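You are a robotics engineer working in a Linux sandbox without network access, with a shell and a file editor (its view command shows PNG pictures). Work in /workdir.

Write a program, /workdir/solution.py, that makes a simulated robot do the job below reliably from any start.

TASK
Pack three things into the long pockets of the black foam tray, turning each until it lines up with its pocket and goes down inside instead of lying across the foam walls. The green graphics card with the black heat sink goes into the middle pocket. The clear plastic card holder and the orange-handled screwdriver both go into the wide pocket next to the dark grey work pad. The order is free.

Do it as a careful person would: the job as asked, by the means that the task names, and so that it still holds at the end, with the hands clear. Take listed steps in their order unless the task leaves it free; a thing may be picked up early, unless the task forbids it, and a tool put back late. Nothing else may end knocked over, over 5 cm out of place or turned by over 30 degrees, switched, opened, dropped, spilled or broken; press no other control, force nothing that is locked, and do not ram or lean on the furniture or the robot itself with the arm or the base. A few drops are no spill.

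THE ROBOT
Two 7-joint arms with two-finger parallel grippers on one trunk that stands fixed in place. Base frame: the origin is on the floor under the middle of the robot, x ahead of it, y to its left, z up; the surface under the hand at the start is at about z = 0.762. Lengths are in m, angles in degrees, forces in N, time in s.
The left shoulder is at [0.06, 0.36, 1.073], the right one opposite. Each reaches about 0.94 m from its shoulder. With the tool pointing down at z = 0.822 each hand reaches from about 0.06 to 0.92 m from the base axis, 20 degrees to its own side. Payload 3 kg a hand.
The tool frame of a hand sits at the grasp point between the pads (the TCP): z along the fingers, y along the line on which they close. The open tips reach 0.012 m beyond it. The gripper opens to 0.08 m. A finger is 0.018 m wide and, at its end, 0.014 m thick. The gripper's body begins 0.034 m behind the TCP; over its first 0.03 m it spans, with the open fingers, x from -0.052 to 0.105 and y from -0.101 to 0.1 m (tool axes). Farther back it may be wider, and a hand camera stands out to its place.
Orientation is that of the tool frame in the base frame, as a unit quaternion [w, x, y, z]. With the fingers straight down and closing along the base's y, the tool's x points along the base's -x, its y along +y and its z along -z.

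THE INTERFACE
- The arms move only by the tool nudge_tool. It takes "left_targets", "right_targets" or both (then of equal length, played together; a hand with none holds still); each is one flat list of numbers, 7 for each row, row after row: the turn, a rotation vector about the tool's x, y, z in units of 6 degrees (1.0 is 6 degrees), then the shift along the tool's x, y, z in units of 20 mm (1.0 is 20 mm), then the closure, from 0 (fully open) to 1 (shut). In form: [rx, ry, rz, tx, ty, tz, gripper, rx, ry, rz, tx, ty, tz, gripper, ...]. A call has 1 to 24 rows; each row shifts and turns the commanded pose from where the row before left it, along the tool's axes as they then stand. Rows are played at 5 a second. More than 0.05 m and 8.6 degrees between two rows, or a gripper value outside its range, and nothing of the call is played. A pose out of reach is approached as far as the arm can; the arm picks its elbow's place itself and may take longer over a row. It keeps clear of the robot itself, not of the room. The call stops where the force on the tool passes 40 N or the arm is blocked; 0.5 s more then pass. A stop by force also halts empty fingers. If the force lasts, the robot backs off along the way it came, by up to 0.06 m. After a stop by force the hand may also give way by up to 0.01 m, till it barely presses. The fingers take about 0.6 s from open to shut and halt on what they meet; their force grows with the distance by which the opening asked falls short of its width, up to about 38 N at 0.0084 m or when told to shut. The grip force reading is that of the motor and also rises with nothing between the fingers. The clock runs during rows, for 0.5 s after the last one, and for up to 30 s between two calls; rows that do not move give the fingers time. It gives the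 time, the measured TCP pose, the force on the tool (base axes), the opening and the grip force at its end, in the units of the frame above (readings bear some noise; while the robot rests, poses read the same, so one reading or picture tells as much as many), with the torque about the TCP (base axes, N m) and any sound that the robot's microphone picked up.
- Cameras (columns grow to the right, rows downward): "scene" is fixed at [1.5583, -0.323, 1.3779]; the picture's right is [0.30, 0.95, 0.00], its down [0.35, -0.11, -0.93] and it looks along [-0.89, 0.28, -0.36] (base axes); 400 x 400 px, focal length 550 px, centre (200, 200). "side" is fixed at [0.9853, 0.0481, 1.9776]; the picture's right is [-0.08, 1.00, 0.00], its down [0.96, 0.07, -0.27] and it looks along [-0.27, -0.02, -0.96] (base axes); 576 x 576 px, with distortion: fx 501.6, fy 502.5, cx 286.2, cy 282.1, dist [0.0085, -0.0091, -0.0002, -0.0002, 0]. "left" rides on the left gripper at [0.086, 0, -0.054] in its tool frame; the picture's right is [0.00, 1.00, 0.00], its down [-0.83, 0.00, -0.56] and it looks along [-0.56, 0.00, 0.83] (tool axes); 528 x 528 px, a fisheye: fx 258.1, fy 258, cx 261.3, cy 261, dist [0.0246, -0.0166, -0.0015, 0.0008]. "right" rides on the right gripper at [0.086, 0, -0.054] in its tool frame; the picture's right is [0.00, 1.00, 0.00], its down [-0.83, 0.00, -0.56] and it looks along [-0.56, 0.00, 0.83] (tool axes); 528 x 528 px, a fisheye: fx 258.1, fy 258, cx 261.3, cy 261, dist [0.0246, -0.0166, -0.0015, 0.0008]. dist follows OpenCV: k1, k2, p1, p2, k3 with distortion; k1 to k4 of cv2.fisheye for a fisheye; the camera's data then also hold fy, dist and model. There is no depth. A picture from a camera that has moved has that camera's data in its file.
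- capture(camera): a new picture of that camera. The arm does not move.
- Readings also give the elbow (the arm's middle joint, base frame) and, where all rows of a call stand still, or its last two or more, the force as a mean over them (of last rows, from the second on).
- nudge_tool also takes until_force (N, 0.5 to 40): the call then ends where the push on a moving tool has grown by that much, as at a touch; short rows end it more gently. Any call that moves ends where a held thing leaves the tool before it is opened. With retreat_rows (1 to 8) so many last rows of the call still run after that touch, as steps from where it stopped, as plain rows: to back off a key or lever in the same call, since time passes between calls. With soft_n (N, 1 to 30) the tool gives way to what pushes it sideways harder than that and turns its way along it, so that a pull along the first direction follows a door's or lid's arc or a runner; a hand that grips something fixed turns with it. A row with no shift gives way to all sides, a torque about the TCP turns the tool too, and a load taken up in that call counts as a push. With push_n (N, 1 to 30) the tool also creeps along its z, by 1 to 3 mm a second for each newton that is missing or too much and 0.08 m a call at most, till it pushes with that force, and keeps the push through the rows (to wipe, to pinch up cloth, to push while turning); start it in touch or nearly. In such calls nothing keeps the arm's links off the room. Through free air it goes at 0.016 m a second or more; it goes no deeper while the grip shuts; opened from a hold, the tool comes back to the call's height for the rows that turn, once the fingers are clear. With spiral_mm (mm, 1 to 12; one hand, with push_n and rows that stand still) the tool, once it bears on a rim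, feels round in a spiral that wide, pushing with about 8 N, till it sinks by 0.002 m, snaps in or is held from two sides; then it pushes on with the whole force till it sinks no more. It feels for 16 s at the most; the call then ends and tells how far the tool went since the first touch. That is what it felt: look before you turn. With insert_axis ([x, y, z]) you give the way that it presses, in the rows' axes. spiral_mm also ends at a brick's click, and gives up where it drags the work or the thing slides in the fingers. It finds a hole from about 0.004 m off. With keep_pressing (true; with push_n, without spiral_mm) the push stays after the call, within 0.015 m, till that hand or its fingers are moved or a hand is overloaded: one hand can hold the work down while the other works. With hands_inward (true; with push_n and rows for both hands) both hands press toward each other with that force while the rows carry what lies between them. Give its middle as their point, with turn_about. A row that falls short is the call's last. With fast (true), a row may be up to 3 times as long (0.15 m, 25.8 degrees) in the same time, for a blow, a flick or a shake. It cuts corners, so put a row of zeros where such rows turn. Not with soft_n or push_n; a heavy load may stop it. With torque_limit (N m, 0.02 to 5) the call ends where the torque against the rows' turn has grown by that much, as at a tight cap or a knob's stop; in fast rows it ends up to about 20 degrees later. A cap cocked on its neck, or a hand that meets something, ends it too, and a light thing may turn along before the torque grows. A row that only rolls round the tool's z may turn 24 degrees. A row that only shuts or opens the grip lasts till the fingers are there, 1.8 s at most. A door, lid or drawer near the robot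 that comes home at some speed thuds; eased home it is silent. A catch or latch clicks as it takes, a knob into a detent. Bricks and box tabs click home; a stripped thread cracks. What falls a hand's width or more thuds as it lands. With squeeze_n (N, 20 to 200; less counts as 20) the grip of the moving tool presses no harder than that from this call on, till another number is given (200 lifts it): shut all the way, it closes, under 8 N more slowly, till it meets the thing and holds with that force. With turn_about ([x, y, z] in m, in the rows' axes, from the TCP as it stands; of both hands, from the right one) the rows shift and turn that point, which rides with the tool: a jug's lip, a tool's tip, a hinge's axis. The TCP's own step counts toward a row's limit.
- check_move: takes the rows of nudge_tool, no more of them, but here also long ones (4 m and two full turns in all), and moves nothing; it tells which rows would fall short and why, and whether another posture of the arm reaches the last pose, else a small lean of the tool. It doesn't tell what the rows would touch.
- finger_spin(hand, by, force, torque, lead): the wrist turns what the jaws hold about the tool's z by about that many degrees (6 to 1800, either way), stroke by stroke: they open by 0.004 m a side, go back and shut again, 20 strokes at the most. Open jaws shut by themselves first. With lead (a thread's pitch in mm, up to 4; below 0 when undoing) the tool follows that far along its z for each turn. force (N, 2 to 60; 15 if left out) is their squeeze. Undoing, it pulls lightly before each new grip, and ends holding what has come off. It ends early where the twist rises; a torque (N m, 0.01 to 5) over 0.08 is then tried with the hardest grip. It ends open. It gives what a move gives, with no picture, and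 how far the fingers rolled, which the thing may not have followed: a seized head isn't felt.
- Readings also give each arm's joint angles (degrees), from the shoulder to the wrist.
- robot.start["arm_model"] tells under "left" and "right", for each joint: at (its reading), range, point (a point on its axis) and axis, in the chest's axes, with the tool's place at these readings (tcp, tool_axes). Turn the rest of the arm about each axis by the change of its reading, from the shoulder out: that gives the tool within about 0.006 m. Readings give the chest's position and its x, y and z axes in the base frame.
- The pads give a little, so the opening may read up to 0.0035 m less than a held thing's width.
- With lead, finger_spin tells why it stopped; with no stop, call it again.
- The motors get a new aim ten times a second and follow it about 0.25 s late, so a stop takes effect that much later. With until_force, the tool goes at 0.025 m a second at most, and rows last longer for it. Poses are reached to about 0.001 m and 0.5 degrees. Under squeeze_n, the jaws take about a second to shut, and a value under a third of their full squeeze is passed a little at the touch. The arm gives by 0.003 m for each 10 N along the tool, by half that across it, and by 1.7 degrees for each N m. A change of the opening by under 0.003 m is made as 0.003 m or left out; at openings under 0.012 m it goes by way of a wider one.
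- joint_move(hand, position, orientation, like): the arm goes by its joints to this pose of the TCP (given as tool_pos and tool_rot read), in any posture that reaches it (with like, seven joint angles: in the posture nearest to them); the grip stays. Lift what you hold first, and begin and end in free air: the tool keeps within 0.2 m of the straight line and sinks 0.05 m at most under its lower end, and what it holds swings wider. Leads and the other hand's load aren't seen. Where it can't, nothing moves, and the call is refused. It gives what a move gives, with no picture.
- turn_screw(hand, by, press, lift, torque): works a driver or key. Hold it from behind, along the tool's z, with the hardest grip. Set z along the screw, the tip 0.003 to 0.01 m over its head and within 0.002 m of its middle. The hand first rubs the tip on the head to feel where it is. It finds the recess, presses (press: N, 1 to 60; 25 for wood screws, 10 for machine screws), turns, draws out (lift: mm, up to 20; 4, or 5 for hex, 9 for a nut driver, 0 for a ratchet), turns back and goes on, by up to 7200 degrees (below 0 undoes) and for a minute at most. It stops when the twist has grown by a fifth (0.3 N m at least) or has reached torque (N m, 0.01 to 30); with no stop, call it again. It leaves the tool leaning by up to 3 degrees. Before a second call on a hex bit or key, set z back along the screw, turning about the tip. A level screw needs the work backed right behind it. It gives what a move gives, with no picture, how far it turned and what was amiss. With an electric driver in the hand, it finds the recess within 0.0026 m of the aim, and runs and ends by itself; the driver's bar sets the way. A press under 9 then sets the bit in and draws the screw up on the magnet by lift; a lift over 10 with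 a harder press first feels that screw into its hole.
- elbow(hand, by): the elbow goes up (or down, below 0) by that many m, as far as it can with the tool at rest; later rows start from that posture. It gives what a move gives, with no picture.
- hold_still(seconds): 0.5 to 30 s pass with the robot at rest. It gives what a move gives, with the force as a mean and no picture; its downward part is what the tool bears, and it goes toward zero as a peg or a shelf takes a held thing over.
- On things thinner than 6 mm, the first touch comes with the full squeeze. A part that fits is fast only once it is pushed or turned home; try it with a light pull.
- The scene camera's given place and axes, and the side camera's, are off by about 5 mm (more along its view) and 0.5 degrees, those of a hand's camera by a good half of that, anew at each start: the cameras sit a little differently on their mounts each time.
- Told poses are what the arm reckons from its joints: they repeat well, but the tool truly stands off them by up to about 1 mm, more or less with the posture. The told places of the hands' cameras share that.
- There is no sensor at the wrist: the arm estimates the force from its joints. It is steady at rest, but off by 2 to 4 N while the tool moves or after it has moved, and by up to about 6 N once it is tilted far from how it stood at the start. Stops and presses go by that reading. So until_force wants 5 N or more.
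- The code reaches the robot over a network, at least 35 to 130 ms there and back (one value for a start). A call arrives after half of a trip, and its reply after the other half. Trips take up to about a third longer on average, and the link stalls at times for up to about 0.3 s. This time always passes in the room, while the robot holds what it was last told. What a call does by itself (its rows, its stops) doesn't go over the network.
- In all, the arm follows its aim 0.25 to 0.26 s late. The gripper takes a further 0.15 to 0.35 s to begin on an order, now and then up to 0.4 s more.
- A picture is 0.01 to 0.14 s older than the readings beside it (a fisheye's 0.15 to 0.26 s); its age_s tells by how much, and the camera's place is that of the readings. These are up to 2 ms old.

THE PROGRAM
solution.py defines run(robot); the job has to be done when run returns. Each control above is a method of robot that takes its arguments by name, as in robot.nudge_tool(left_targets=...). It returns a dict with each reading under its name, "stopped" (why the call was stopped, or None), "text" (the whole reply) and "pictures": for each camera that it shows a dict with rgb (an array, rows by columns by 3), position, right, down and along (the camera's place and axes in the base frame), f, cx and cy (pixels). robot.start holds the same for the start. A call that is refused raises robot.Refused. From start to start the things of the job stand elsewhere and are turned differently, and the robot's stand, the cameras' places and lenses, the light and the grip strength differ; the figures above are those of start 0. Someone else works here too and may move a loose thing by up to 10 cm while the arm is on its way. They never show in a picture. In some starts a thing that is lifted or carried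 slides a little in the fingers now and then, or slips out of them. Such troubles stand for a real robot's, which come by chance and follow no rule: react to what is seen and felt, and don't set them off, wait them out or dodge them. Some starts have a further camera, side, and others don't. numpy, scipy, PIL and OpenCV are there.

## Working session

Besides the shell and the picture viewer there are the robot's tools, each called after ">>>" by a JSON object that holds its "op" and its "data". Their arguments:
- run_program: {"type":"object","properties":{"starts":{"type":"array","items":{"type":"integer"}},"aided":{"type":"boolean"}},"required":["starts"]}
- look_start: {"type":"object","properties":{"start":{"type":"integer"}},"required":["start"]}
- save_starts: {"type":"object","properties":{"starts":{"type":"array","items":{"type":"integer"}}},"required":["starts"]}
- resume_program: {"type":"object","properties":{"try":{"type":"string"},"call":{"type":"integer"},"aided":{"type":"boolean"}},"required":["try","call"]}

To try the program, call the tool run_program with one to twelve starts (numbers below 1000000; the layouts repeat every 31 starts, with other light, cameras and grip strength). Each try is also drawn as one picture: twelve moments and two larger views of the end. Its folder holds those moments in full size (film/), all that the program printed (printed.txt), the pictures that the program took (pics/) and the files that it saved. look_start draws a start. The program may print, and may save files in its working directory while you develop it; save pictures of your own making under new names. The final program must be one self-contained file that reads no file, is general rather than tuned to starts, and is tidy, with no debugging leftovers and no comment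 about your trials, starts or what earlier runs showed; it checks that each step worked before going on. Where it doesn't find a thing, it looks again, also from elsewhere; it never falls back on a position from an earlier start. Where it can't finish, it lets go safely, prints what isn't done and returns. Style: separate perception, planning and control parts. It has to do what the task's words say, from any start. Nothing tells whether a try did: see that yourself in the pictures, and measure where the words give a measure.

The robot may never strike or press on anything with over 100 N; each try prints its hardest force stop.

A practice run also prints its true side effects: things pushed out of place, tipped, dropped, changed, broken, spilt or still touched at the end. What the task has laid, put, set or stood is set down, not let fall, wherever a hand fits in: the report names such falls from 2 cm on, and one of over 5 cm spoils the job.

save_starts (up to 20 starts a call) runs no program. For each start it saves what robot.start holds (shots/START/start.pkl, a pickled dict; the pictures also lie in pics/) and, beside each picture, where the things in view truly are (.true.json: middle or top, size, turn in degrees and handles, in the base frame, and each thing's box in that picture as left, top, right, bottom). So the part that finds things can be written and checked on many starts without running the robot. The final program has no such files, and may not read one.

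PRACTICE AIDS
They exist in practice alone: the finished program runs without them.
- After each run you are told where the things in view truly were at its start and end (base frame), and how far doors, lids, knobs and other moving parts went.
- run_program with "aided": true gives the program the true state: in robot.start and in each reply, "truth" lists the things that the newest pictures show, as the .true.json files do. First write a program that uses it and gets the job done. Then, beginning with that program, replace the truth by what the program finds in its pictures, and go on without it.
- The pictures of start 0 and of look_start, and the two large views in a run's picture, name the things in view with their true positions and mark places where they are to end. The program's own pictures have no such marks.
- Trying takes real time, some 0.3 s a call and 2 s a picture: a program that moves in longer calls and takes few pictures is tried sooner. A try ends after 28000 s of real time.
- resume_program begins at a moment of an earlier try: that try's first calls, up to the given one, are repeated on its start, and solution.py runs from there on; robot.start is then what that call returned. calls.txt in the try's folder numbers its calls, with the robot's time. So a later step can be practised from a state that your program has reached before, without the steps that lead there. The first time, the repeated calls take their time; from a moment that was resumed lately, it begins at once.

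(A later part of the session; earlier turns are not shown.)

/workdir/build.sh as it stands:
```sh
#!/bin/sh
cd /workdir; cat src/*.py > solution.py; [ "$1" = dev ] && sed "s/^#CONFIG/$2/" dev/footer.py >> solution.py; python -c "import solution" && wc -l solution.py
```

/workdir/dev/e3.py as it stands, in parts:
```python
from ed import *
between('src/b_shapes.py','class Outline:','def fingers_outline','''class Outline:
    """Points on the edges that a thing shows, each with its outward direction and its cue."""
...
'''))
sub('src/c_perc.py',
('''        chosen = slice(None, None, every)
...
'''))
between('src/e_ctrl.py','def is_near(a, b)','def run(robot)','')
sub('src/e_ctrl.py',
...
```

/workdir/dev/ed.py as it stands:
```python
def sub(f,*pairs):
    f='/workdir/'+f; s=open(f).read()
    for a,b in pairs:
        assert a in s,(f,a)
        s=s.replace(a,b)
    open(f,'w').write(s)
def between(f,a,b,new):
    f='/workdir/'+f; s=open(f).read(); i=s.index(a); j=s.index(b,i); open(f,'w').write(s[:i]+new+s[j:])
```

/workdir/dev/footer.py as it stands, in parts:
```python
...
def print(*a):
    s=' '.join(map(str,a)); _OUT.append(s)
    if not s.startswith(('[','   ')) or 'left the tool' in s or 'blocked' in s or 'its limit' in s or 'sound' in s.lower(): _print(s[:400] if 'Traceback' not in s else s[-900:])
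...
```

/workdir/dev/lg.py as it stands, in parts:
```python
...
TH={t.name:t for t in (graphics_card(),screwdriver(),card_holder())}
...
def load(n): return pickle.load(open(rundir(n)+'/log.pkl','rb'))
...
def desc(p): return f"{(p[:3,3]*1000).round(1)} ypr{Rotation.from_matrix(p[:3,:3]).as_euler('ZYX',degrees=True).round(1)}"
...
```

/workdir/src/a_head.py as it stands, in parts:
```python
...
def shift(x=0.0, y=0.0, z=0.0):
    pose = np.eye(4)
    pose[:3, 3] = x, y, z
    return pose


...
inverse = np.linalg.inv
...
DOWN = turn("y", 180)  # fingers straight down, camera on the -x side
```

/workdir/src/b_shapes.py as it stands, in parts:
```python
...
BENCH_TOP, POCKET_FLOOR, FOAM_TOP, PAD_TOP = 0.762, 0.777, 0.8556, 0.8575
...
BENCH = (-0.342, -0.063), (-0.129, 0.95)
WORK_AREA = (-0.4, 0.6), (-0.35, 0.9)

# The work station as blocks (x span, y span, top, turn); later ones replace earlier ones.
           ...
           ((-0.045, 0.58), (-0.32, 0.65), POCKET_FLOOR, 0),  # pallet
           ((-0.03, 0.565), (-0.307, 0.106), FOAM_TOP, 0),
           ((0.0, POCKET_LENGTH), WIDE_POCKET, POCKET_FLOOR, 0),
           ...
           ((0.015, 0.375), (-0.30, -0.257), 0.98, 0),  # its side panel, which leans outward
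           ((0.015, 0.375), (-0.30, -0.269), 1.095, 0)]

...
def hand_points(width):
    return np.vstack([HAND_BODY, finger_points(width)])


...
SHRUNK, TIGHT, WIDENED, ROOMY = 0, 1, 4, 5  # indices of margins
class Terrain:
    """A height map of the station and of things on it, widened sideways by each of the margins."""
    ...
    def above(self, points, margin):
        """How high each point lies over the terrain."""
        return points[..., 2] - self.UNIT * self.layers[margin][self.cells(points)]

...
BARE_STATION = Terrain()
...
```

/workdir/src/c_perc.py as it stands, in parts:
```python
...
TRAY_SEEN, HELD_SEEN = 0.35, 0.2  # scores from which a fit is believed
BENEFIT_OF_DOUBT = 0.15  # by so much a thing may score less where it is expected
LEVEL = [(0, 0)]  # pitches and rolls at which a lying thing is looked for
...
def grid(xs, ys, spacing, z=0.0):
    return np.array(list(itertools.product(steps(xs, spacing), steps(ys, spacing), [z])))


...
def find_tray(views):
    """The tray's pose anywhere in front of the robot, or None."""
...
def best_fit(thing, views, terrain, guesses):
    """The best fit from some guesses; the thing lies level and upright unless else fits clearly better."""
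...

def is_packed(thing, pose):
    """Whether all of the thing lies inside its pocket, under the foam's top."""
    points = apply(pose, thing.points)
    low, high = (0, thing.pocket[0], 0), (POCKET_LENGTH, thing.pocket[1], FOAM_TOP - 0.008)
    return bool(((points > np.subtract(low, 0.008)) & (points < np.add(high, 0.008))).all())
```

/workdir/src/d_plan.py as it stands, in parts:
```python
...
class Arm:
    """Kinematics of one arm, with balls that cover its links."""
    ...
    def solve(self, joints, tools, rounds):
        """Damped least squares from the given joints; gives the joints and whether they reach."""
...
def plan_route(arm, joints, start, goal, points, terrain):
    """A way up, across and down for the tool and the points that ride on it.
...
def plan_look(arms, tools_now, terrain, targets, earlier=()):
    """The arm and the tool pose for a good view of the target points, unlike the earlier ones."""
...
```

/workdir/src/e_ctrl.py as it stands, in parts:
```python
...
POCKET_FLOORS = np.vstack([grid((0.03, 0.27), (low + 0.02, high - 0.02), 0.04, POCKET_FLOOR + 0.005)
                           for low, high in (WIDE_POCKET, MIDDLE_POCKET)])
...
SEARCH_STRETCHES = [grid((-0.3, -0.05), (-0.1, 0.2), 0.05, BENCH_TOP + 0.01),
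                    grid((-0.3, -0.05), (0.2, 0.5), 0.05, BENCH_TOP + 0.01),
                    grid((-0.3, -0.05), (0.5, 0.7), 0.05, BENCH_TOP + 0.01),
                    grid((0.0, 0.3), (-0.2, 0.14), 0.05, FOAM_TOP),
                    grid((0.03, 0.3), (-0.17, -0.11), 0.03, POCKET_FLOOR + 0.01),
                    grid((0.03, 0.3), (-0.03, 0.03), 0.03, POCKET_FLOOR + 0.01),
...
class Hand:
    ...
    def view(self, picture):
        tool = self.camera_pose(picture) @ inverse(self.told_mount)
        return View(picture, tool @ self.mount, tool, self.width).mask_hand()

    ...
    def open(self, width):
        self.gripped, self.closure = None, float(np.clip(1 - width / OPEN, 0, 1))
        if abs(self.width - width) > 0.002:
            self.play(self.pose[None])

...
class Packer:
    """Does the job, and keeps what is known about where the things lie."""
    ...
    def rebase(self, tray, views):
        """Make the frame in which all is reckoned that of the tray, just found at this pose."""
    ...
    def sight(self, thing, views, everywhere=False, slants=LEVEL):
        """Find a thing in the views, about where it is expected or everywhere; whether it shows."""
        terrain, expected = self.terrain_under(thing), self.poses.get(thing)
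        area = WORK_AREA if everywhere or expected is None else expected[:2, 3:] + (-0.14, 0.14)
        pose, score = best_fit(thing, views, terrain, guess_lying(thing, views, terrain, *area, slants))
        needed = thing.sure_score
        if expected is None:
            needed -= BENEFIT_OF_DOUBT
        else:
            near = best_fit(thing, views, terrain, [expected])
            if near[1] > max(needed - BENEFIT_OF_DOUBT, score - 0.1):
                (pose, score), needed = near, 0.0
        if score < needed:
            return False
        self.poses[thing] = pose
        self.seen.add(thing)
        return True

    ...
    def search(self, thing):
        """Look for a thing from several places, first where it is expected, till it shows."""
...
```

View /workdir/dev/m.png

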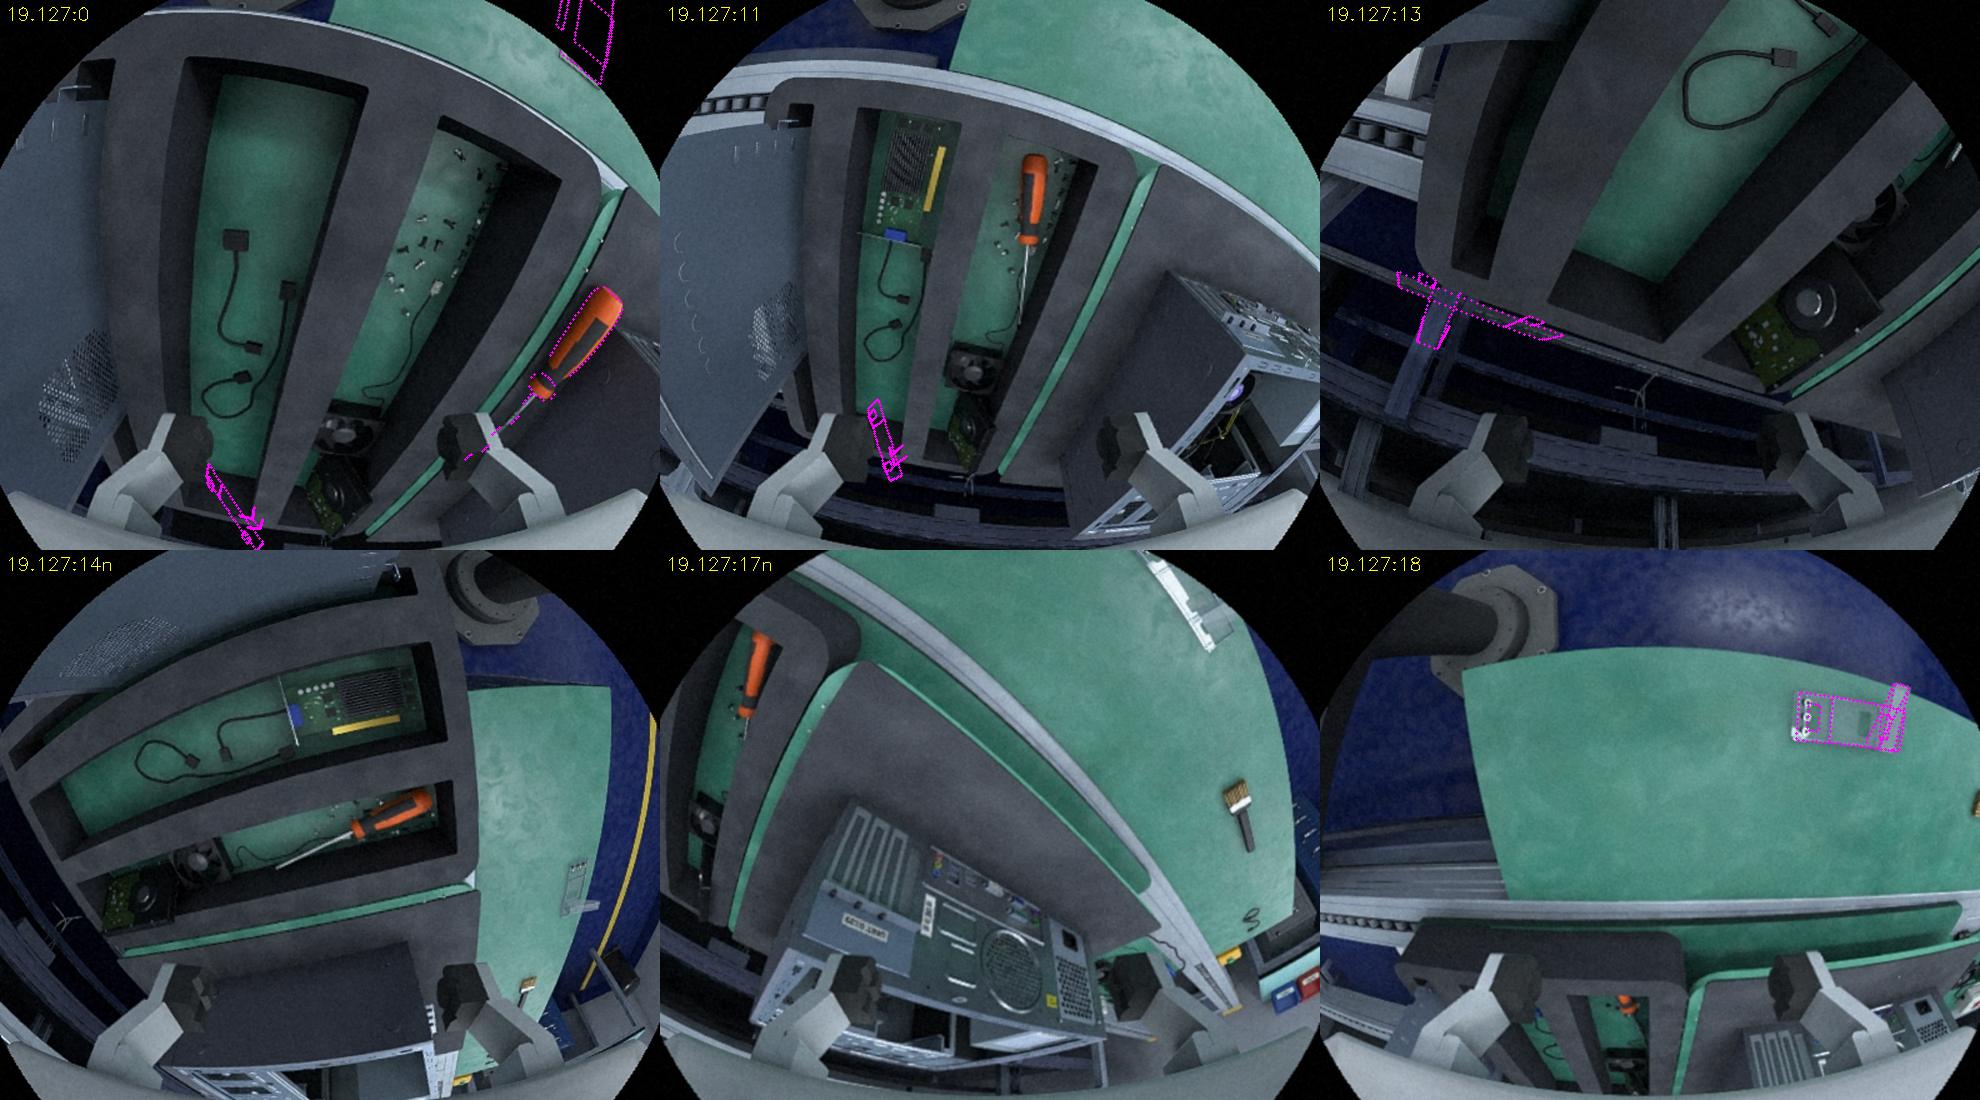

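View /workdir/runs/019_start127/film.png

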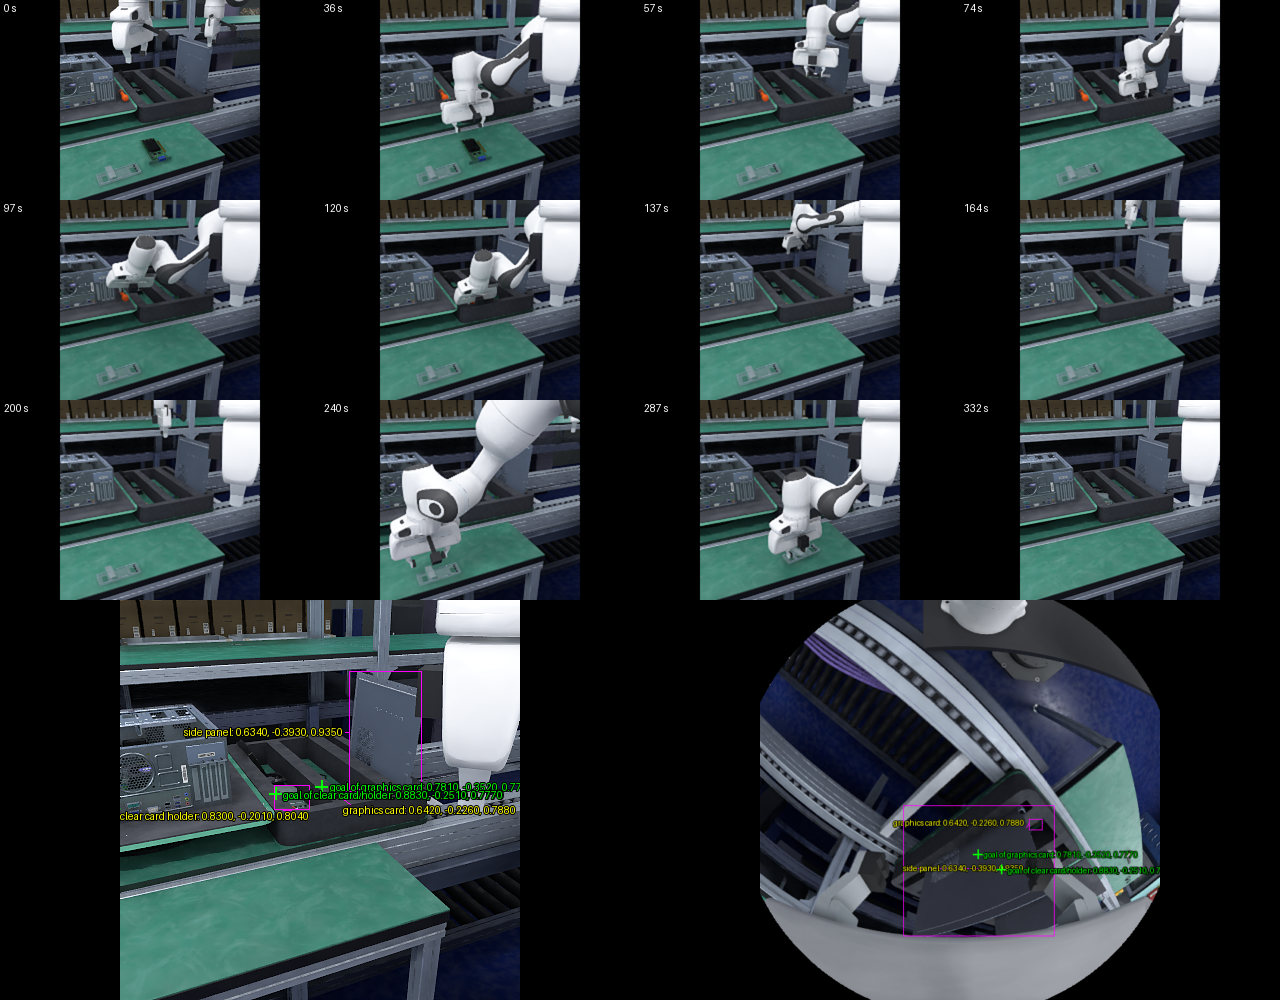

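```bash
cd /workdir/dev && cat > r127.py <<'E'
from lg import *
L=load('19.127'); e=L[13]
start=pickle.load(open('/workdir/shots/3/start.pkl','rb'))
arms={s:Arm(start,s) for s in ('left','right')}
for a in arms.values(): a.frame=e['frame']
print('shoulder',arms['right'].shoulder)
exp=e['fits']['card holder'][0]
terr=Terrain([(TH[n],p) for n,p in e['poses'].items() if n!='card holder']+[(TH['card holder'],exp)])
around=grid(*(exp[:2,3:]+(-.08,.08)),.04); around[:,2]=.02-BARE_STATION.above(around,SHRUNK); around=around[around[:,2]<PAD_TOP+.03]
tools={'right':e['tool'],'left':e['frame']@shift(.33,.45,1.16)@DOWN}
side,goal=plan_look(arms,tools,terr,around,[L[i]['camera'][:3,3] for i in range(9,14)])
print(side,desc(goal@inverse(DOWN)))
q=np.radians([-1,53,-13,54,10,59,3]); arm=arms['right']
for way,clear in plan_route(arm,q,e['tool'],goal,hand_points(.08),terr):
    print(clear)
    qq=q[None]
    for k,t in enumerate(way):
        qq,_=arm.solve(qq,t[None],5)
        if k%3==0:
            links=arm.links(qq)[0][arm.ball_links]; mid=(links[:,:3,:3]@arm.ball_middles[...,None])[...,0]+links[:,:3,3]
            print('  ',desc(t@inverse(DOWN)),np.degrees(qq[0]).round(),(mid[[1,8,9]]*1000).round().tolist())
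    q=qq[0]
E
python r127.py; cd ../runs; for d in 01[0-9]_*; do [ -f $d/trace.txt ] && grep "sight: card holder" $d/trace.txt | head -2 | python3 -c "
import sys,re
o=[]
for l in sys.stdin:
    m=re.search(r'holder (\w+) (None|\[.*?\] ypr\[.*?\]) (\[.*\])',l); s=eval(m.group(3))
    p=m.group(2)
    ok=p!='None' and eval(p.split(' ypr')[0])[2]<766
    o.append(('T' if ok else 'ODD '+p if p!='None' else 'none')+' %.2f'%max(s+[0]))
print('$d'[1:].replace('_start','.'),*o,end=' | ')"; done
```

```text
shoulder [-0.24 -0.66  1.07]
right [ 509.  -351.8 1051.2] ypr[ 60. -15.   0.]
True
   [ 434.  -169.8  997.6] ypr[ 29.9 -15.2  -0.1] [ -1.  53. -13.  54.  10.  59.   3.] [[26.0, -511.0, 1211.0], [275.0, -180.0, 1173.0], [316.0, -243.0, 1174.0]]
   [ 418.6 -181.1 1074.4] ypr[ 29.9 -15.2  -0.1] [ -0.  45. -14.  57.   9.  64.   3.] [[8.0, -523.0, 1250.0], [259.0, -192.0, 1250.0], [300.0, -255.0, 1251.0]]
   [ 403.2 -192.4 1151.2] ypr[ 29.9 -15.2  -0.1] [ -0.  40. -15.  53.   8.  73.   3.] [[-2.0, -534.0, 1271.0], [243.0, -204.0, 1327.0], [285.0, -266.0, 1328.0]]
True
   [ 403.2 -192.4 1151.2] ypr[ 29.9 -15.2  -0.1] [ -0.  40. -15.  53.   8.  73.   3.] [[-2.0, -534.0, 1271.0], [243.0, -204.0, 1327.0], [285.0, -266.0, 1328.0]]
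   [ 394.9 -220.2 1151.2] ypr[ 33.1 -15.2  -0.1] [ -0.  33. -14.  65.   8.  68.  -2.] [[-22.0, -554.0, 1302.0], [237.0, -230.0, 1328.0], [276.0, -294.0, 1328.0]]
   [ 388.5 -247.  1151.2] ypr[ 36.3 -15.2  -0.1] [ -1.  28. -14.  73.   8.  65.  -7.] [[-36.0, -572.0, 1322.0], [233.0, -255.0, 1330.0], [270.0, -320.0, 1328.0]]
   [ 385.8 -271.6 1151.2] ypr[ 39.6 -15.1  -0.1] [ -2.  24. -14.  79.   9.  63. -12.] [[-46.0, -587.0, 1334.0], [233.0, -278.0, 1333.0], [268.0, -344.0, 1329.0]]
   [ 388.  -293.5 1151.2] ypr[ 42.8 -15.1  -0.1] [ -4.  22. -14.  81.  10.  63. -18.] [[-50.0, -598.0, 1340.0], [238.0, -298.0, 1335.0], [271.0, -365.0, 1329.0]]
   [ 396.  -312.1 1151.2] ypr[ 46.  -15.1  -0.1] [ -6.  22. -14.  82.  11.  63. -23.] [[-49.0, -605.0, 1341.0], [249.0, -315.0, 1338.0], [279.0, -383.0, 1330.0]]
   [ 409.8 -327.4 1151.2] ypr[ 49.2 -15.1  -0. ] [ -9.  23. -13.  79.  13.  64. -29.] [[-42.0, -608.0, 1336.0], [267.0, -328.0, 1340.0], [294.0, -397.0, 1331.0]]
   [ 428.9 -339.8 1151.2] ypr[ 52.5 -15.   -0. ] [-11.  26. -13.  75.  14.  67. -34.] [[-28.0, -609.0, 1326.0], [289.0, -339.0, 1343.0], [314.0, -409.0, 1332.0]]
   [ 452.1 -349.8 1151.2] ypr[ 55.7 -15.   -0. ] [-14.  31. -12.  67.  16.  70. -38.] [[-8.0, -609.0, 1308.0], [316.0, -348.0, 1345.0], [339.0, -418.0, 1333.0]]
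   [ 477.8 -358.4 1151.2] ypr[ 58.9 -15.   -0. ] [-18.  38. -11.  56.  17.  76. -42.] [[18.0, -609.0, 1280.0], [344.0, -357.0, 1347.0], [366.0, -428.0, 1334.0]]
True
   [ 486.7 -361.1 1151.2] ypr[ 60. -15.   0.] [-19.  41. -11.  50.  17.  78. -43.] [[29.0, -609.0, 1265.0], [354.0, -360.0, 1348.0], [377.0, -431.0, 1335.0]]
   [ 497.8 -356.4 1101.2] ypr[ 60. -15.   0.] [-19.  43. -11.  54.  18.  72. -45.] [[35.0, -605.0, 1255.0], [366.0, -354.0, 1299.0], [387.0, -424.0, 1285.0]]
   [ 509.  -351.8 1051.2] ypr[ 60. -15.   0.] [-19.  47. -10.  55.  18.  68. -45.] [[45.0, -599.0, 1238.0], [378.0, -347.0, 1249.0], [398.0, -418.0, 1235.0]]
10.13 T 0.52 T 0.20 | 10.15 T 0.59 T 0.20 | 10.16 T 0.66 T 0.17 | 10.18 T 0.51 T 0.34 | 10.19 T 0.49 T 0.24 | 10.20 T 0.48 T 0.18 | 10.22 ODD [-144.1, 349.7, 768.7] ypr[163.7, -3.6, -3.0] 0.75 ODD [-144.1, 347.7, 768.7] ypr[163.8, -3.6, -3.0] 0.14 | 10.23 T 0.58 T 0.18 | 10.24 ODD [-219.6, 269.3, 766.7] ypr[156.6, -1.6, -4.2] 0.73 ODD [-221.8, 268.6, 766.7] ypr[156.7, -1.6, -4.2] 0.20 | 10.25 T 0.59 T 0.00 | 11.22 T 0.75 T 0.14 | 11.24 T 0.73 T 0.20 | 11.25 T 0.59 T 0.00 | 11.26 T 0.59 T 0.17 | 11.27 T 0.55 T 0.00 | 11.28 T 0.65 T 0.21 | 11.29 T 0.52 T 0.24 | 11.30 T 0.56 T 0.20 | 12.24 T 0.73 T 0.20 | 12.25 T 0.59 T 0.00 | 12.28 T 0.65 T 0.21 | 12.29 T 0.52 T 0.24 | 12.5 T 0.56 T 0.18 | 15.1 T 0.61 T 0.00 | 15.2 none 0.44 none 0.43 | 15.3 T 0.49 T 0.00 | 15.6 T 0.48 T 0.16 | 15.7 T 0.55 T 0.00 | 15.9 T 0.57 T 0.26 | 16.1 T 0.61 T 0.00 | 16.10 T 0.46 T 0.00 | 16.12 T 0.47 T 0.24 | 16.14 T 0.55 T 0.20 | 16.17 T 0.56 T 0.13 | 16.21 T 0.60 T 0.27 | 16.25 T 0.59 T 0.00 | 16.26 T 0.59 T 0.16 | 16.27 T 0.55 T 0.00 | 16.7 T 0.55 T 0.00 | 17.100 T 0.56 T 0.00 | 17.101 T 0.68 T 0.00 | 17.102 T 0.61 T 0.22 | 17.103 none 0.44 none 0.44 | 17.106 T 0.56 T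 0.16 | 17.107 T 0.56 T 0.21 | 17.108 T 0.56 T 0.14 | 17.109 T 0.54 T 0.22 | 17.110 none 0.46 none 0.40 | 17.111 T 0.52 T 0.37 | 18.112 T 0.52 T 0.33 | 18.113 T 0.63 T 0.21 | 18.114 T 0.66 T 0.28 | 18.115 T 0.70 T 0.16 | 18.116 T 0.60 T 0.24 | 18.117 T 0.71 T 0.18 | 18.118 T 0.56 T 0.00 | 18.119 T 0.64 T 0.15 | 18.120 T 0.68 T 0.00 | 18.135 T 0.47 T 0.00 | 18.136 none 0.45 none 0.40 | 18.141 none 0.45 none 0.38 | 19.121 T 0.66 T 0.21 | 19.122 T 0.58 T 0.21 | 19.123 T 0.73 T 0.15 | 19.124 T 0.72 T 0.19 | 19.125 none 0.45 none 0.40 | 19.126 T 0.59 T 0.00 | 19.127 none 0.42 ODD [497.0, -129.5, 866.6] ypr[-96.3, 47.2, 179.3] 0.45 | 19.128 T 0.57 T 0.21 | 19.129 T 0.69 T 0.18 | 19.130 T 0.47 T 0.21 | 19.131 T 0.65 T 0.00 | 19.132 T 0.56 T 0.00 | 
```

```bash
cd /workdir/dev && cat > e4.py <<'E'
from ed import *
sub('src/b_shapes.py',
('''WORK_AREA = (-0.4, 0.6), (-0.35, 0.9)
''','''FOAM = (-0.03, 0.565), (-0.307, 0.106)
WORK_AREA = (-0.4, 0.38), (-0.26, 0.75)  # where the things are looked for
'''),
('((-0.03, 0.565), (-0.307, 0.106), FOAM_TOP, 0),','(*FOAM, FOAM_TOP, 0),'),
('''           ((0.015, 0.375), (-0.30, -0.269), 1.095, 0)]''','''           ((0.015, 0.375), (-0.30, -0.269), 1.095, 0),
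           ((0.52, 0.7), (-0.9, 1.2), 1.3, 0)]  # room for the shelves behind the conveyor'''))
sub('src/c_perc.py',
('''def is_packed(''','''def lies_in_the_open(thing, pose):
    """Whether the thing lies flat, its usual side up, and outside the tray."""
    in_tray = all(low < value < high for value, (low, high) in zip(pose[:2, 3], FOAM))
    return pose[2, :3] @ thing.rests[0][2, :3] > 0.97 and not in_tray


def is_packed('''),
('BENEFIT_OF_DOUBT = 0.15  # by so much a thing may score less where it is expected','BENEFIT_OF_DOUBT = 0.15  # by so much a thing may score less where it is likely to be'))
between('src/e_ctrl.py','        needed = thing.sure_score','        self.poses[thing] = pose\n','''        likely = expected is None and pose is not None and lies_in_the_open(thing, pose)
        if expected is not None:
            near_pose, near_score = best_fit(thing, views, terrain, [expected])
            if near_score > max(thing.sure_score - BENEFIT_OF_DOUBT, score - 0.1):
                pose, score, likely = near_pose, near_score, True
        if score < thing.sure_score - likely * BENEFIT_OF_DOUBT:
            return False
''')
E
python e4.py; cd ..; ./build.sh; sed -n '/def search/,/return False/p' src/e_ctrl.py; cd dev; cat > s11.py <<'E'
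from lg import *
import os
# where do the search looks go, for every stand; and the scores of true / false fits in each search view
seen=set()
for n in range(31):
    start=pickle.load(open(f'/workdir/shots/{n}/start.pkl','rb'))
    class R: pass
    R.start=start; p=Packer(R)
    views=[h.view(p.first_pictures[s]) for s,h in p.hands.items()]
    if n>8: break
    tray=find_tray(views); key=tuple(np.round(tray[:2,3]/.02))
    if key in seen: continue
    seen.add(key); p.rebase(tray,views); o=[]
    for t in SEARCH_STRETCHES+[POCKET_FLOORS]:
        c=plan_look(p.arms,p.tools(),BARE_STATION,t); o.append(None if c is None else c[0][0]+str((c[1][:3,3]*100).round().astype(int).tolist()))
    print(n,*o)
E
python s11.py
```

```text
1605 solution.py
    def search(self, thing):
        """Look for a thing from several places, first where it is expected, till it shows."""
        stretches, closer_looks = list(SEARCH_STRETCHES), 0
        if thing in self.poses:
            expected = self.poses[thing]
            stretches.sort(key=lambda points: np.linalg.norm(points - expected[:3, 3], axis=1).min())
            around = grid(*(expected[:2, 3:] + (-0.08, 0.08)), 0.04)
            around[:, 2] = 0.02 - BARE_STATION.above(around, SHRUNK)
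            stretches, closer_looks = [around[around[:, 2] < PAD_TOP + 0.03]] * 2 + stretches, 2
        for number, targets in enumerate(stretches):
            try:
                view = self.look_at(targets, self.search_eyes)
            except Trouble:
                continue
            self.search_eyes.append(view.camera[:3, 3])
            if self.sight(thing, [view], everywhere=number > 0):
                return True
            if number < closer_looks and self.sight(thing, [view], slants=SLANTS):
                return True
        return False
0 l[-23, 5, 101] l[-23, 35, 101] l[-21, 60, 98] r[9, -5, 112] r[14, -13, 98] r[9, 0, 96] l[5, 29, 111] r[11, -7, 99]
1 l[-23, 5, 101] l[-23, 35, 101] l[-28, 50, 103] r[13, -9, 112] r[16, -10, 100] r[15, -2, 98] l[-7, 24, 107] r[12, -8, 99]
2 l[-23, 5, 101] l[-23, 35, 101] l[-28, 50, 103] r[13, -9, 112] r[16, -10, 100] r[15, -2, 98] l[-5, 22, 107] r[12, -8, 99]
3 l[-23, 5, 101] l[-23, 35, 101] l[-28, 50, 103] r[13, -9, 112] r[16, -10, 100] r[15, -2, 98] l[-5, 22, 107] r[12, -8, 99]
4 l[-23, 5, 101] l[-23, 35, 101] l[-28, 50, 103] r[13, -9, 112] r[16, -10, 100] r[15, -2, 98] l[-5, 22, 107] r[12, -8, 99]
5 l[-23, 5, 101] l[-24, 28, 110] None r[13, -9, 112] r[16, -10, 100] r[10, -4, 96] l[-12, 21, 114] r[12, -8, 99]
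7 l[-23, 5, 101] l[-23, 35, 101] l[-22, 52, 96] r[13, -9, 112] r[16, -10, 100] r[15, -2, 98] l[-5, 22, 107] r[12, -8, 99]
```

```bash
cd /workdir/dev && cat > e5.py <<'E'
from ed import *
sub('src/e_ctrl.py',
('''            stretches, closer_looks = [around[around[:, 2] < PAD_TOP + 0.03]] * 2 + stretches, 2
''','''            around = around[around[:, 2] < PAD_TOP + 0.03]
            closer_looks = 2 if len(around) else 0
            stretches = [around] * closer_looks + stretches
'''))
E
python e5.py; cd ..; ./build.sh dev; rm -f runs/01[0-5]_*/log.pkl
```

```text
1711 solution.py
```

>>> {"op": "run_program", "data": {"starts": [133,134,137,138,139,140,142,143,144,145,158,189]}}

```text
start 133: the program ran to its end; ended at 217 s after 94 calls; force stops 0; side effects: none; picture: runs/020_start133/film.png
truly, at the start (base frame, m): graphics card middle [0.654, 0.128, 0.77], turned -135.0 degrees; foam tray cable pocket top [0.816, -0.388, 0.777], turned -135.0 degrees; cross screwdriver middle [0.94, -0.129, 0.871], turned -47.0 degrees; foam tray screw pocket top [0.918, -0.286, 0.777], turned -135.0 degrees; clear card holder middle [0.791, 0.181, 0.784], turned -52.0 degrees; side panel middle [0.67, -0.429, 0.935], turned 45.0 degrees; wide drive power plug middle [0.713, -0.306, 0.78], turned 52.0 degrees; data plug middle [0.779, -0.294, 0.78], turned 50.0 degrees; drive power cable middle [0.765, -0.354, 0.779]; narrow supply plug middle [0.817, -0.363, 0.78], turned -46.0 degrees
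truly, at the end (base frame, m): graphics card middle [0.679, -0.258, 0.788], turned 134.0 degrees; foam tray cable pocket top [0.816, -0.388, 0.777], turned -135.0 degrees; cross screwdriver middle [0.848, -0.168, 0.79], turned -42.0 degrees; foam tray screw pocket top [0.918, -0.286, 0.777], turned -135.0 degrees; clear card holder middle [0.801, -0.188, 0.807], turned 46.0 degrees; side panel middle [0.67, -0.429, 0.935], turned 45.0 degrees
truly, parts that move: fan rotor turns from 0 (shut) to 360 (open) degrees: -0 at the start, -0 to -0 on the way, -0 at the end; processor fan rotor turns from 0 (shut) to 360 (open) degrees: -0 at the start, -0 to -0 on the way, -0 at the end; power supply fan rotor turns from 0 (shut) to 360 (open) degrees: 0 at the start, 0 to 0 on the way, 0 at the end
All three things are packed.
time 217.3 calls 94 cpu 37

start 134: the program ran to its end; ended at 227 s after 92 calls; force stops 0; side effects: none; picture: runs/020_start134/film.png
truly, at the start (base frame, m): graphics card middle [0.583, 0.128, 0.77], turned -135.0 degrees; foam tray cable pocket top [0.746, -0.388, 0.777], turned -135.0 degrees; cross screwdriver middle [0.869, -0.128, 0.871], turned -47.0 degrees; foam tray screw pocket top [0.847, -0.286, 0.777], turned -135.0 degrees; clear card holder middle [0.706, 0.309, 0.784], turned 139.0 degrees; side panel middle [0.599, -0.429, 0.935], turned 45.0 degrees; wide drive power plug middle [0.643, -0.306, 0.78], turned 52.0 degrees; data plug middle [0.708, -0.294, 0.78], turned 50.0 degrees; drive power cable middle [0.694, -0.354, 0.779]; narrow supply plug middle [0.746, -0.363, 0.78], turned -46.0 degrees; fan plug middle [0.772, -0.17, 0.78], turned 42.0 degrees; data plug middle [0.774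, -0.401, 0.78], turned -10.0 degrees; data cable middle [0.782, -0.406, 0.779]; fan lead middle [0.844, -0.242, 0.778]
truly, at the end (base frame, m): graphics card middle [0.611, -0.262, 0.788], turned 135.0 degrees; foam tray cable pocket top [0.746, -0.388, 0.777], turned -135.0 degrees; cross screwdriver middle [0.778, -0.175, 0.793], turned -38.0 degrees; foam tray screw pocket top [0.847, -0.286, 0.777], turned -135.0 degrees; clear card holder middle [0.808, -0.245, 0.804], turned 45.0 degrees; side panel middle [0.599, -0.429, 0.935], turned 45.0 degrees
truly, parts that move: fan rotor turns from 0 (shut) to 360 (open) degrees: -0 at the start, -0 to -0 on the way, -0 at the end; processor fan rotor turns from 0 (shut) to 360 (open) degrees: -0 at the start, -0 to -0 on the way, -0 at the end; power supply fan rotor turns from 0 (shut) to 360 (open) degrees: 0 at the start, 0 to 0 on the way, 0 at the end
All three things are packed.
time 227.3 calls 92 cpu 45

start 137: the simulator could not run this start; take another

start 138: the program ran to its end; ended at 185 s after 76 calls; force stops 0; side effects: none; picture: runs/020_start138/film.png
truly, at the start (base frame, m): graphics card middle [0.583, 0.057, 0.77], turned -135.0 degrees; foam tray cable pocket top [0.746, -0.459, 0.777], turned -135.0 degrees; cross screwdriver middle [0.869, -0.199, 0.871], turned -47.0 degrees; foam tray screw pocket top [0.847, -0.357, 0.777], turned -135.0 degrees; clear card holder middle [0.705, 0.16, 0.784], turned -75.0 degrees; side panel middle [0.599, -0.499, 0.935], turned 45.0 degrees; card slot cover middle [0.894, -0.052, 0.921], turned -132.0 degrees; wide drive power plug middle [0.643, -0.377, 0.78], turned 52.0 degrees
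truly, at the end (base frame, m): graphics card middle [0.61, -0.33, 0.788], turned 134.0 degrees; foam tray cable pocket top [0.746, -0.459, 0.777], turned -135.0 degrees; cross screwdriver middle [0.751, -0.265, 0.788], turned 138.0 degrees; foam tray screw pocket top [0.847, -0.357, 0.777], turned -135.0 degrees; clear card holder middle [0.705, -0.219, 0.81], turned -138.0 degrees; side panel middle [0.599, -0.499, 0.935], turned 45.0 degrees
truly, parts that move: fan rotor turns from 0 (shut) to 360 (open) degrees: -0 at the start, -0 to -0 on the way, -0 at the end; processor fan rotor turns from 0 (shut) to 360 (open) degrees: -0 at the start, -0 to -0 on the way, -0 at the end; power supply fan rotor turns from 0 (shut) to 360 (open) degrees: 0 at the start, 0 to 0 on the way, 0 at the end
All three things are packed.
time 185.1 calls 76 cpu 32

start 139: the simulator could not run this start; take another

start 140: the program ran to its end; ended at 227 s after 93 calls; force stops 0; side effects: none; picture: runs/020_start140/film.png
truly, at the start (base frame, m): graphics card middle [0.654, 0.128, 0.77], turned -135.0 degrees; foam tray cable pocket top [0.816, -0.388, 0.777], turned -135.0 degrees; cross screwdriver middle [0.94, -0.128, 0.871], turned -47.0 degrees; foam tray screw pocket top [0.918, -0.286, 0.777], turned -135.0 degrees; clear card holder middle [0.855, 0.271, 0.784], turned 17.0 degrees; side panel middle [0.67, -0.429, 0.933], turned 47.0 degrees; wide drive power plug middle [0.713, -0.306, 0.78], turned 52.0 degrees; drive power cable middle [0.765, -0.354, 0.779]; data plug middle [0.779, -0.294, 0.78], turned 50.0 degrees; narrow supply plug middle [0.817, -0.363, 0.78], turned -46.0 degrees; data plug middle [0.845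, -0.401, 0.78], turned -10.0 degrees; data cable middle [0.852, -0.406, 0.779]; card slot cover middle [0.965, 0.019, 0.921], turned -132.0 degrees
truly, at the end (base frame, m): graphics card middle [0.678, -0.26, 0.788], turned 135.0 degrees; foam tray cable pocket top [0.816, -0.388, 0.777], turned -135.0 degrees; cross screwdriver middle [0.858, -0.174, 0.794], turned -41.0 degrees; foam tray screw pocket top [0.918, -0.286, 0.777], turned -135.0 degrees; clear card holder middle [0.81, -0.196, 0.808], turned 46.0 degrees; side panel middle [0.655, -0.443, 0.927], turned 45.0 degrees
truly, parts that move: fan rotor turns from 0 (shut) to 360 (open) degrees: -0 at the start, -0 to -0 on the way, -0 at the end; processor fan rotor turns from 0 (shut) to 360 (open) degrees: -0 at the start, -0 to -0 on the way, -0 at the end; power supply fan rotor turns from 0 (shut) to 360 (open) degrees: 0 at the start, 0 to 0 on the way, 0 at the end
All three things are packed.
time 227.4 calls 93 cpu 35

start 142: the program ran to its end; ended at 210 s after 89 calls; force stops 0; side effects: none; picture: runs/020_start142/film.png
truly, at the start (base frame, m): graphics card middle [0.654, 0.057, 0.77], turned -135.0 degrees; foam tray cable pocket top [0.816, -0.458, 0.777], turned -135.0 degrees; cross screwdriver middle [0.94, -0.199, 0.871], turned -47.0 degrees; foam tray screw pocket top [0.918, -0.357, 0.777], turned -135.0 degrees; clear card holder middle [0.802, 0.08, 0.784], turned -136.0 degrees; side panel middle [0.67, -0.499, 0.935], turned 45.0 degrees; wide drive power plug middle [0.714, -0.377, 0.78], turned 52.0 degrees; drive power cable middle [0.765, -0.425, 0.779]; data plug middle [0.779, -0.365, 0.78], turned 50.0 degrees; fan screw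 middle [0.794, -0.256, 0.78], turned 171.0 degrees; fan screw middle [0.796, -0.235, 0.78], turned 40.0 degrees; narrow supply plug middle [0.817, -0.433, 0.78], turned -46.0 degrees; fan screw middle [0.764, -0.142, 0.78], turned -35.0 degrees; fan plug middle [0.843, -0.241, 0.78], turned 42.0 degrees; case screw middle [0.856, -0.278, 0.78], turned -76.0 degrees
truly, at the end (base frame, m): graphics card middle [0.683, -0.329, 0.788], turned 135.0 degrees; foam tray cable pocket top [0.816, -0.458, 0.777], turned -135.0 degrees; cross screwdriver middle [0.845, -0.244, 0.79], turned -38.0 degrees; foam tray screw pocket top [0.918, -0.357, 0.777], turned -135.0 degrees; clear card holder middle [0.876, -0.332, 0.804], turned -137.0 degrees; side panel middle [0.67, -0.499, 0.935], turned 45.0 degrees
truly, parts that move: processor fan rotor turns from 0 (shut) to 360 (open) degrees: -0 at the start, -0 to -0 on the way, -0 at the end; power supply fan rotor turns from 0 (shut) to 360 (open) degrees: 0 at the start, 0 to 0 on the way, 0 at the end; fan rotor turns from 0 (shut) to 360 (open) degrees: -0 at the start, -0 to -0 on the way, -0 at the end
   stop c59: in row 14 (right hand): the held thing left the tool; the commanded pose F [0.0, 1.6, -2.5] w 0.0 z 0.8568
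Trouble with the card holder: it has slipped.
All three things are packed.
time 209.5 calls 89 cpu 31

start 143: the program ran to its end; ended at 1264 s after 438 calls; force stops 1, the hardest at 45 N; side effects: none; picture: runs/020_start143/film.png
truly, at the start (base frame, m): graphics card middle [0.618, 0.092, 0.77], turned -135.0 degrees; foam tray cable pocket top [0.781, -0.423, 0.777], turned -135.0 degrees; cross screwdriver middle [0.904, -0.164, 0.871], turned -47.0 degrees; foam tray screw pocket top [0.883, -0.322, 0.777], turned -135.0 degrees; clear card holder middle [0.816, 0.159, 0.784], turned -104.0 degrees; side panel middle [0.634, -0.464, 0.935], turned 45.0 degrees; card slot cover middle [0.93, -0.017, 0.921], turned -132.0 degrees; wide drive power plug middle [0.678, -0.341, 0.78], turned 52.0 degrees
truly, at the end (base frame, m): graphics card middle [0.645, -0.299, 0.788], turned 135.0 degrees; foam tray cable pocket top [0.781, -0.423, 0.777], turned -135.0 degrees; cross screwdriver middle [0.79, -0.246, 0.792], turned -54.0 degrees; foam tray screw pocket top [0.883, -0.322, 0.777], turned -135.0 degrees; clear card holder middle [0.702, -0.004, 0.794], turned -127.0 degrees; side panel middle [0.634, -0.464, 0.935], turned 45.0 degrees
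truly, parts that move: fan rotor turns from 0 (shut) to 360 (open) degrees: -0 at the start, -0 to -0 on the way, -0 at the end; processor fan rotor turns from 0 (shut) to 360 (open) degrees: -0 at the start, -0 to -0 on the way, -0 at the end; power supply fan rotor turns from 0 (shut) to 360 (open) degrees: 0 at the start, 0 to 0 on the way, 0 at the end
Trouble with the card holder: the fingers have not got it.
   stop c86: in row 6 (right hand): the force on the tool passed its limit at 45 N (t F [-1.8, 0.4, -1.0] w 0.0193 z 0.9245
Trouble with the card holder: the right hand did not get through: stopped in row 6 (right hand): the force on the tool passed its limit at 45 N (the readings are from after the stop); the commanded pose is now the measured one.
Trouble with the card holder: it does not sit in the fingers as it should.
Trouble with the card holder: it is no longer where it was.
Trouble with the card holder: it is no longer where it was.
Trouble with the card holder: it is no longer where it was.
Trouble with the card holder: it is no longer where it was.
Trouble with the card holder: it is no longer where it was.
Trouble with the card holder: it is no longer where it was.
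Trouble with the card holder: it is no longer where it was.
Trouble with the card holder: it is no longer where it was.
Trouble with the card holder: it is no longer where it was.
Trouble with the card holder: it is no longer where it was.
Trouble with the card holder: it is no longer where it was.
Trouble with the card holder: it is no longer where it was.
The card holder is not to be found.
Trouble with the card holder: it is no longer where it was.
Trouble with the card holder: it is no longer where it was.
Trouble with the card holder: it is no longer where it was.
Trouble with the card holder: it is no longer where it was.
Trouble with the card holder: it is no longer where it was.
Trouble with the card holder: it is no longer where it was.
Trouble with the card holder: it is no longer where it was.
Trouble with the card holder: it is no longer where it was.
Trouble with the card holder: it is no longer where it was.
Not packed: card holder.
time 1264.4 calls 438 cpu 403

start 144: the program ran to its end; ended at 216 s after 92 calls; force stops 0; side effects: none; picture: runs/020_start144/film.png
truly, at the start (base frame, m): graphics card middle [0.654, 0.128, 0.77], turned -135.0 degrees; foam tray cable pocket top [0.816, -0.388, 0.777], turned -135.0 degrees; cross screwdriver middle [0.94, -0.128, 0.871], turned -47.0 degrees; foam tray screw pocket top [0.918, -0.286, 0.777], turned -135.0 degrees; clear card holder middle [0.753, 0.226, 0.784], turned -55.0 degrees; side panel middle [0.67, -0.429, 0.935], turned 45.0 degrees
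truly, at the end (base frame, m): graphics card middle [0.679, -0.26, 0.788], turned 135.0 degrees; foam tray cable pocket top [0.816, -0.388, 0.777], turned -135.0 degrees; cross screwdriver middle [0.833, -0.205, 0.79], turned -52.0 degrees; foam tray screw pocket top [0.918, -0.286, 0.777], turned -135.0 degrees; clear card holder middle [0.881, -0.253, 0.809], turned -136.0 degrees; side panel middle [0.67, -0.429, 0.935], turned 45.0 degrees
truly, parts that move: fan rotor turns from 0 (shut) to 360 (open) degrees: -0 at the start, -0 to -0 on the way, -0 at the end; processor fan rotor turns from 0 (shut) to 360 (open) degrees: -0 at the start, -0 to -0 on the way, -0 at the end
All three things are packed.
time 215.5 calls 92 cpu 36

start 145: the program ran to its end; ended at 171 s after 68 calls; force stops 0; side effects: none; picture: runs/020_start145/film.png
truly, at the start (base frame, m): graphics card middle [0.583, 0.057, 0.77], turned -135.0 degrees; foam tray cable pocket top [0.746, -0.458, 0.777], turned -135.0 degrees; cross screwdriver middle [0.869, -0.199, 0.871], turned -47.0 degrees; foam tray screw pocket top [0.847, -0.357, 0.777], turned -135.0 degrees; clear card holder middle [0.705, 0.09, 0.784], turned -122.0 degrees; side panel middle [0.599, -0.499, 0.935], turned 45.0 degrees; wide drive power plug middle [0.643, -0.377, 0.78], turned 52.0 degrees; data plug middle [0.708, -0.365, 0.78], turned 50.0 degrees; drive power cable middle [0.694, -0.425, 0.779]
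truly, at the end (base frame, m): graphics card middle [0.615, -0.325, 0.788], turned 134.0 degrees; foam tray cable pocket top [0.746, -0.458, 0.777], turned -135.0 degrees; cross screwdriver middle [0.76, -0.272, 0.789], turned -41.0 degrees; foam tray screw pocket top [0.847, -0.357, 0.777], turned -135.0 degrees; clear card holder middle [0.821, -0.317, 0.811], turned -138.0 degrees; side panel middle [0.599, -0.499, 0.935], turned 45.0 degrees
truly, parts that move: fan rotor turns from 0 (shut) to 360 (open) degrees: -0 at the start, -0 to -0 on the way, -0 at the end; processor fan rotor turns from 0 (shut) to 360 (open) degrees: -0 at the start, -0 to -0 on the way, -0 at the end; power supply fan rotor turns from 0 (shut) to 360 (open) degrees: 0 at the start, 0 to 0 on the way, 0 at the end
All three things are packed.
time 170.8 calls 68 cpu 31

start 158: the program ran to its end; ended at 216 s after 89 calls; force stops 0; side effects: none; picture: runs/020_start158/film.png
truly, at the start (base frame, m): graphics card middle [0.618, 0.163, 0.77], turned -135.0 degrees; foam tray cable pocket top [0.781, -0.352, 0.777], turned -135.0 degrees; cross screwdriver middle [0.904, -0.093, 0.871], turned -47.0 degrees; foam tray screw pocket top [0.883, -0.251, 0.777], turned -135.0 degrees; clear card holder middle [0.658, 0.336, 0.784], turned 138.0 degrees; side panel middle [0.634, -0.393, 0.935], turned 45.0 degrees; wide drive power plug middle [0.678, -0.271, 0.78], turned 52.0 degrees; card slot cover middle [0.93, 0.054, 0.921], turned -132.0 degrees; data plug middle [0.744, -0.259, 0.78], turned 50.0 degrees
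truly, at the end (base frame, m): graphics card middle [0.643, -0.223, 0.788], turned 137.0 degrees; foam tray cable pocket top [0.781, -0.352, 0.777], turned -135.0 degrees; cross screwdriver middle [0.796, -0.17, 0.788], turned -43.0 degrees; foam tray screw pocket top [0.883, -0.251, 0.777], turned -135.0 degrees; clear card holder middle [0.85, -0.21, 0.809], turned -138.0 degrees; side panel middle [0.634, -0.393, 0.935], turned 45.0 degrees
truly, parts that move: fan rotor turns from 0 (shut) to 360 (open) degrees: -0 at the start, -0 to -0 on the way, -0 at the end; processor fan rotor turns from 0 (shut) to 360 (open) degrees: -0 at the start, -0 to -0 on the way, -0 at the end; power supply fan rotor turns from 0 (shut) to 360 (open) degrees: 0 at the start, 0 to 0 on the way, 0 at the end
All three things are packed.
time 216.0 calls 89 cpu 39

start 189: the program ran to its end; ended at 258 s after 118 calls; force stops 0; side effects: none; picture: runs/020_start189/film.png
truly, at the start (base frame, m): graphics card middle [0.618, 0.163, 0.77], turned -135.0 degrees; foam tray cable pocket top [0.781, -0.352, 0.777], turned -135.0 degrees; cross screwdriver middle [0.904, -0.093, 0.871], turned -47.0 degrees; foam tray screw pocket top [0.883, -0.251, 0.777], turned -135.0 degrees; clear card holder middle [0.658, 0.336, 0.784], turned 138.0 degrees; side panel middle [0.635, -0.392, 0.935], turned 45.0 degrees; wide drive power plug middle [0.678, -0.271, 0.78], turned 52.0 degrees; drive power cable middle [0.73, -0.319, 0.779]; data plug middle [0.744, -0.259, 0.78], turned 50.0 degrees; narrow supply plug middle [0.782, -0.327, 0.78], turned -46.0 degrees; data plug middle [0.81, -0.365, 0.78], turned -10.0 degrees
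truly, at the end (base frame, m): graphics card middle [0.644, -0.225, 0.788], turned 135.0 degrees; foam tray cable pocket top [0.781, -0.352, 0.777], turned -135.0 degrees; cross screwdriver middle [0.78, -0.171, 0.794], turned -60.0 degrees; foam tray screw pocket top [0.883, -0.251, 0.777], turned -135.0 degrees; clear card holder middle [0.852, -0.207, 0.801], turned -136.0 degrees; side panel middle [0.635, -0.392, 0.935], turned 45.0 degrees
truly, parts that move: fan rotor turns from 0 (shut) to 360 (open) degrees: -0 at the start, -0 to -0 on the way, -0 at the end; processor fan rotor turns from 0 (shut) to 360 (open) degrees: -0 at the start, -0 to -0 on the way, -0 at the end; power supply fan rotor turns from 0 (shut) to 360 (open) degrees: 0 at the start, 0 to 0 on the way, 0 at the end
Trouble with the card holder: it does not sit in the fingers as it should.
All three things are packed.
time 257.9 calls 118 cpu 41
```

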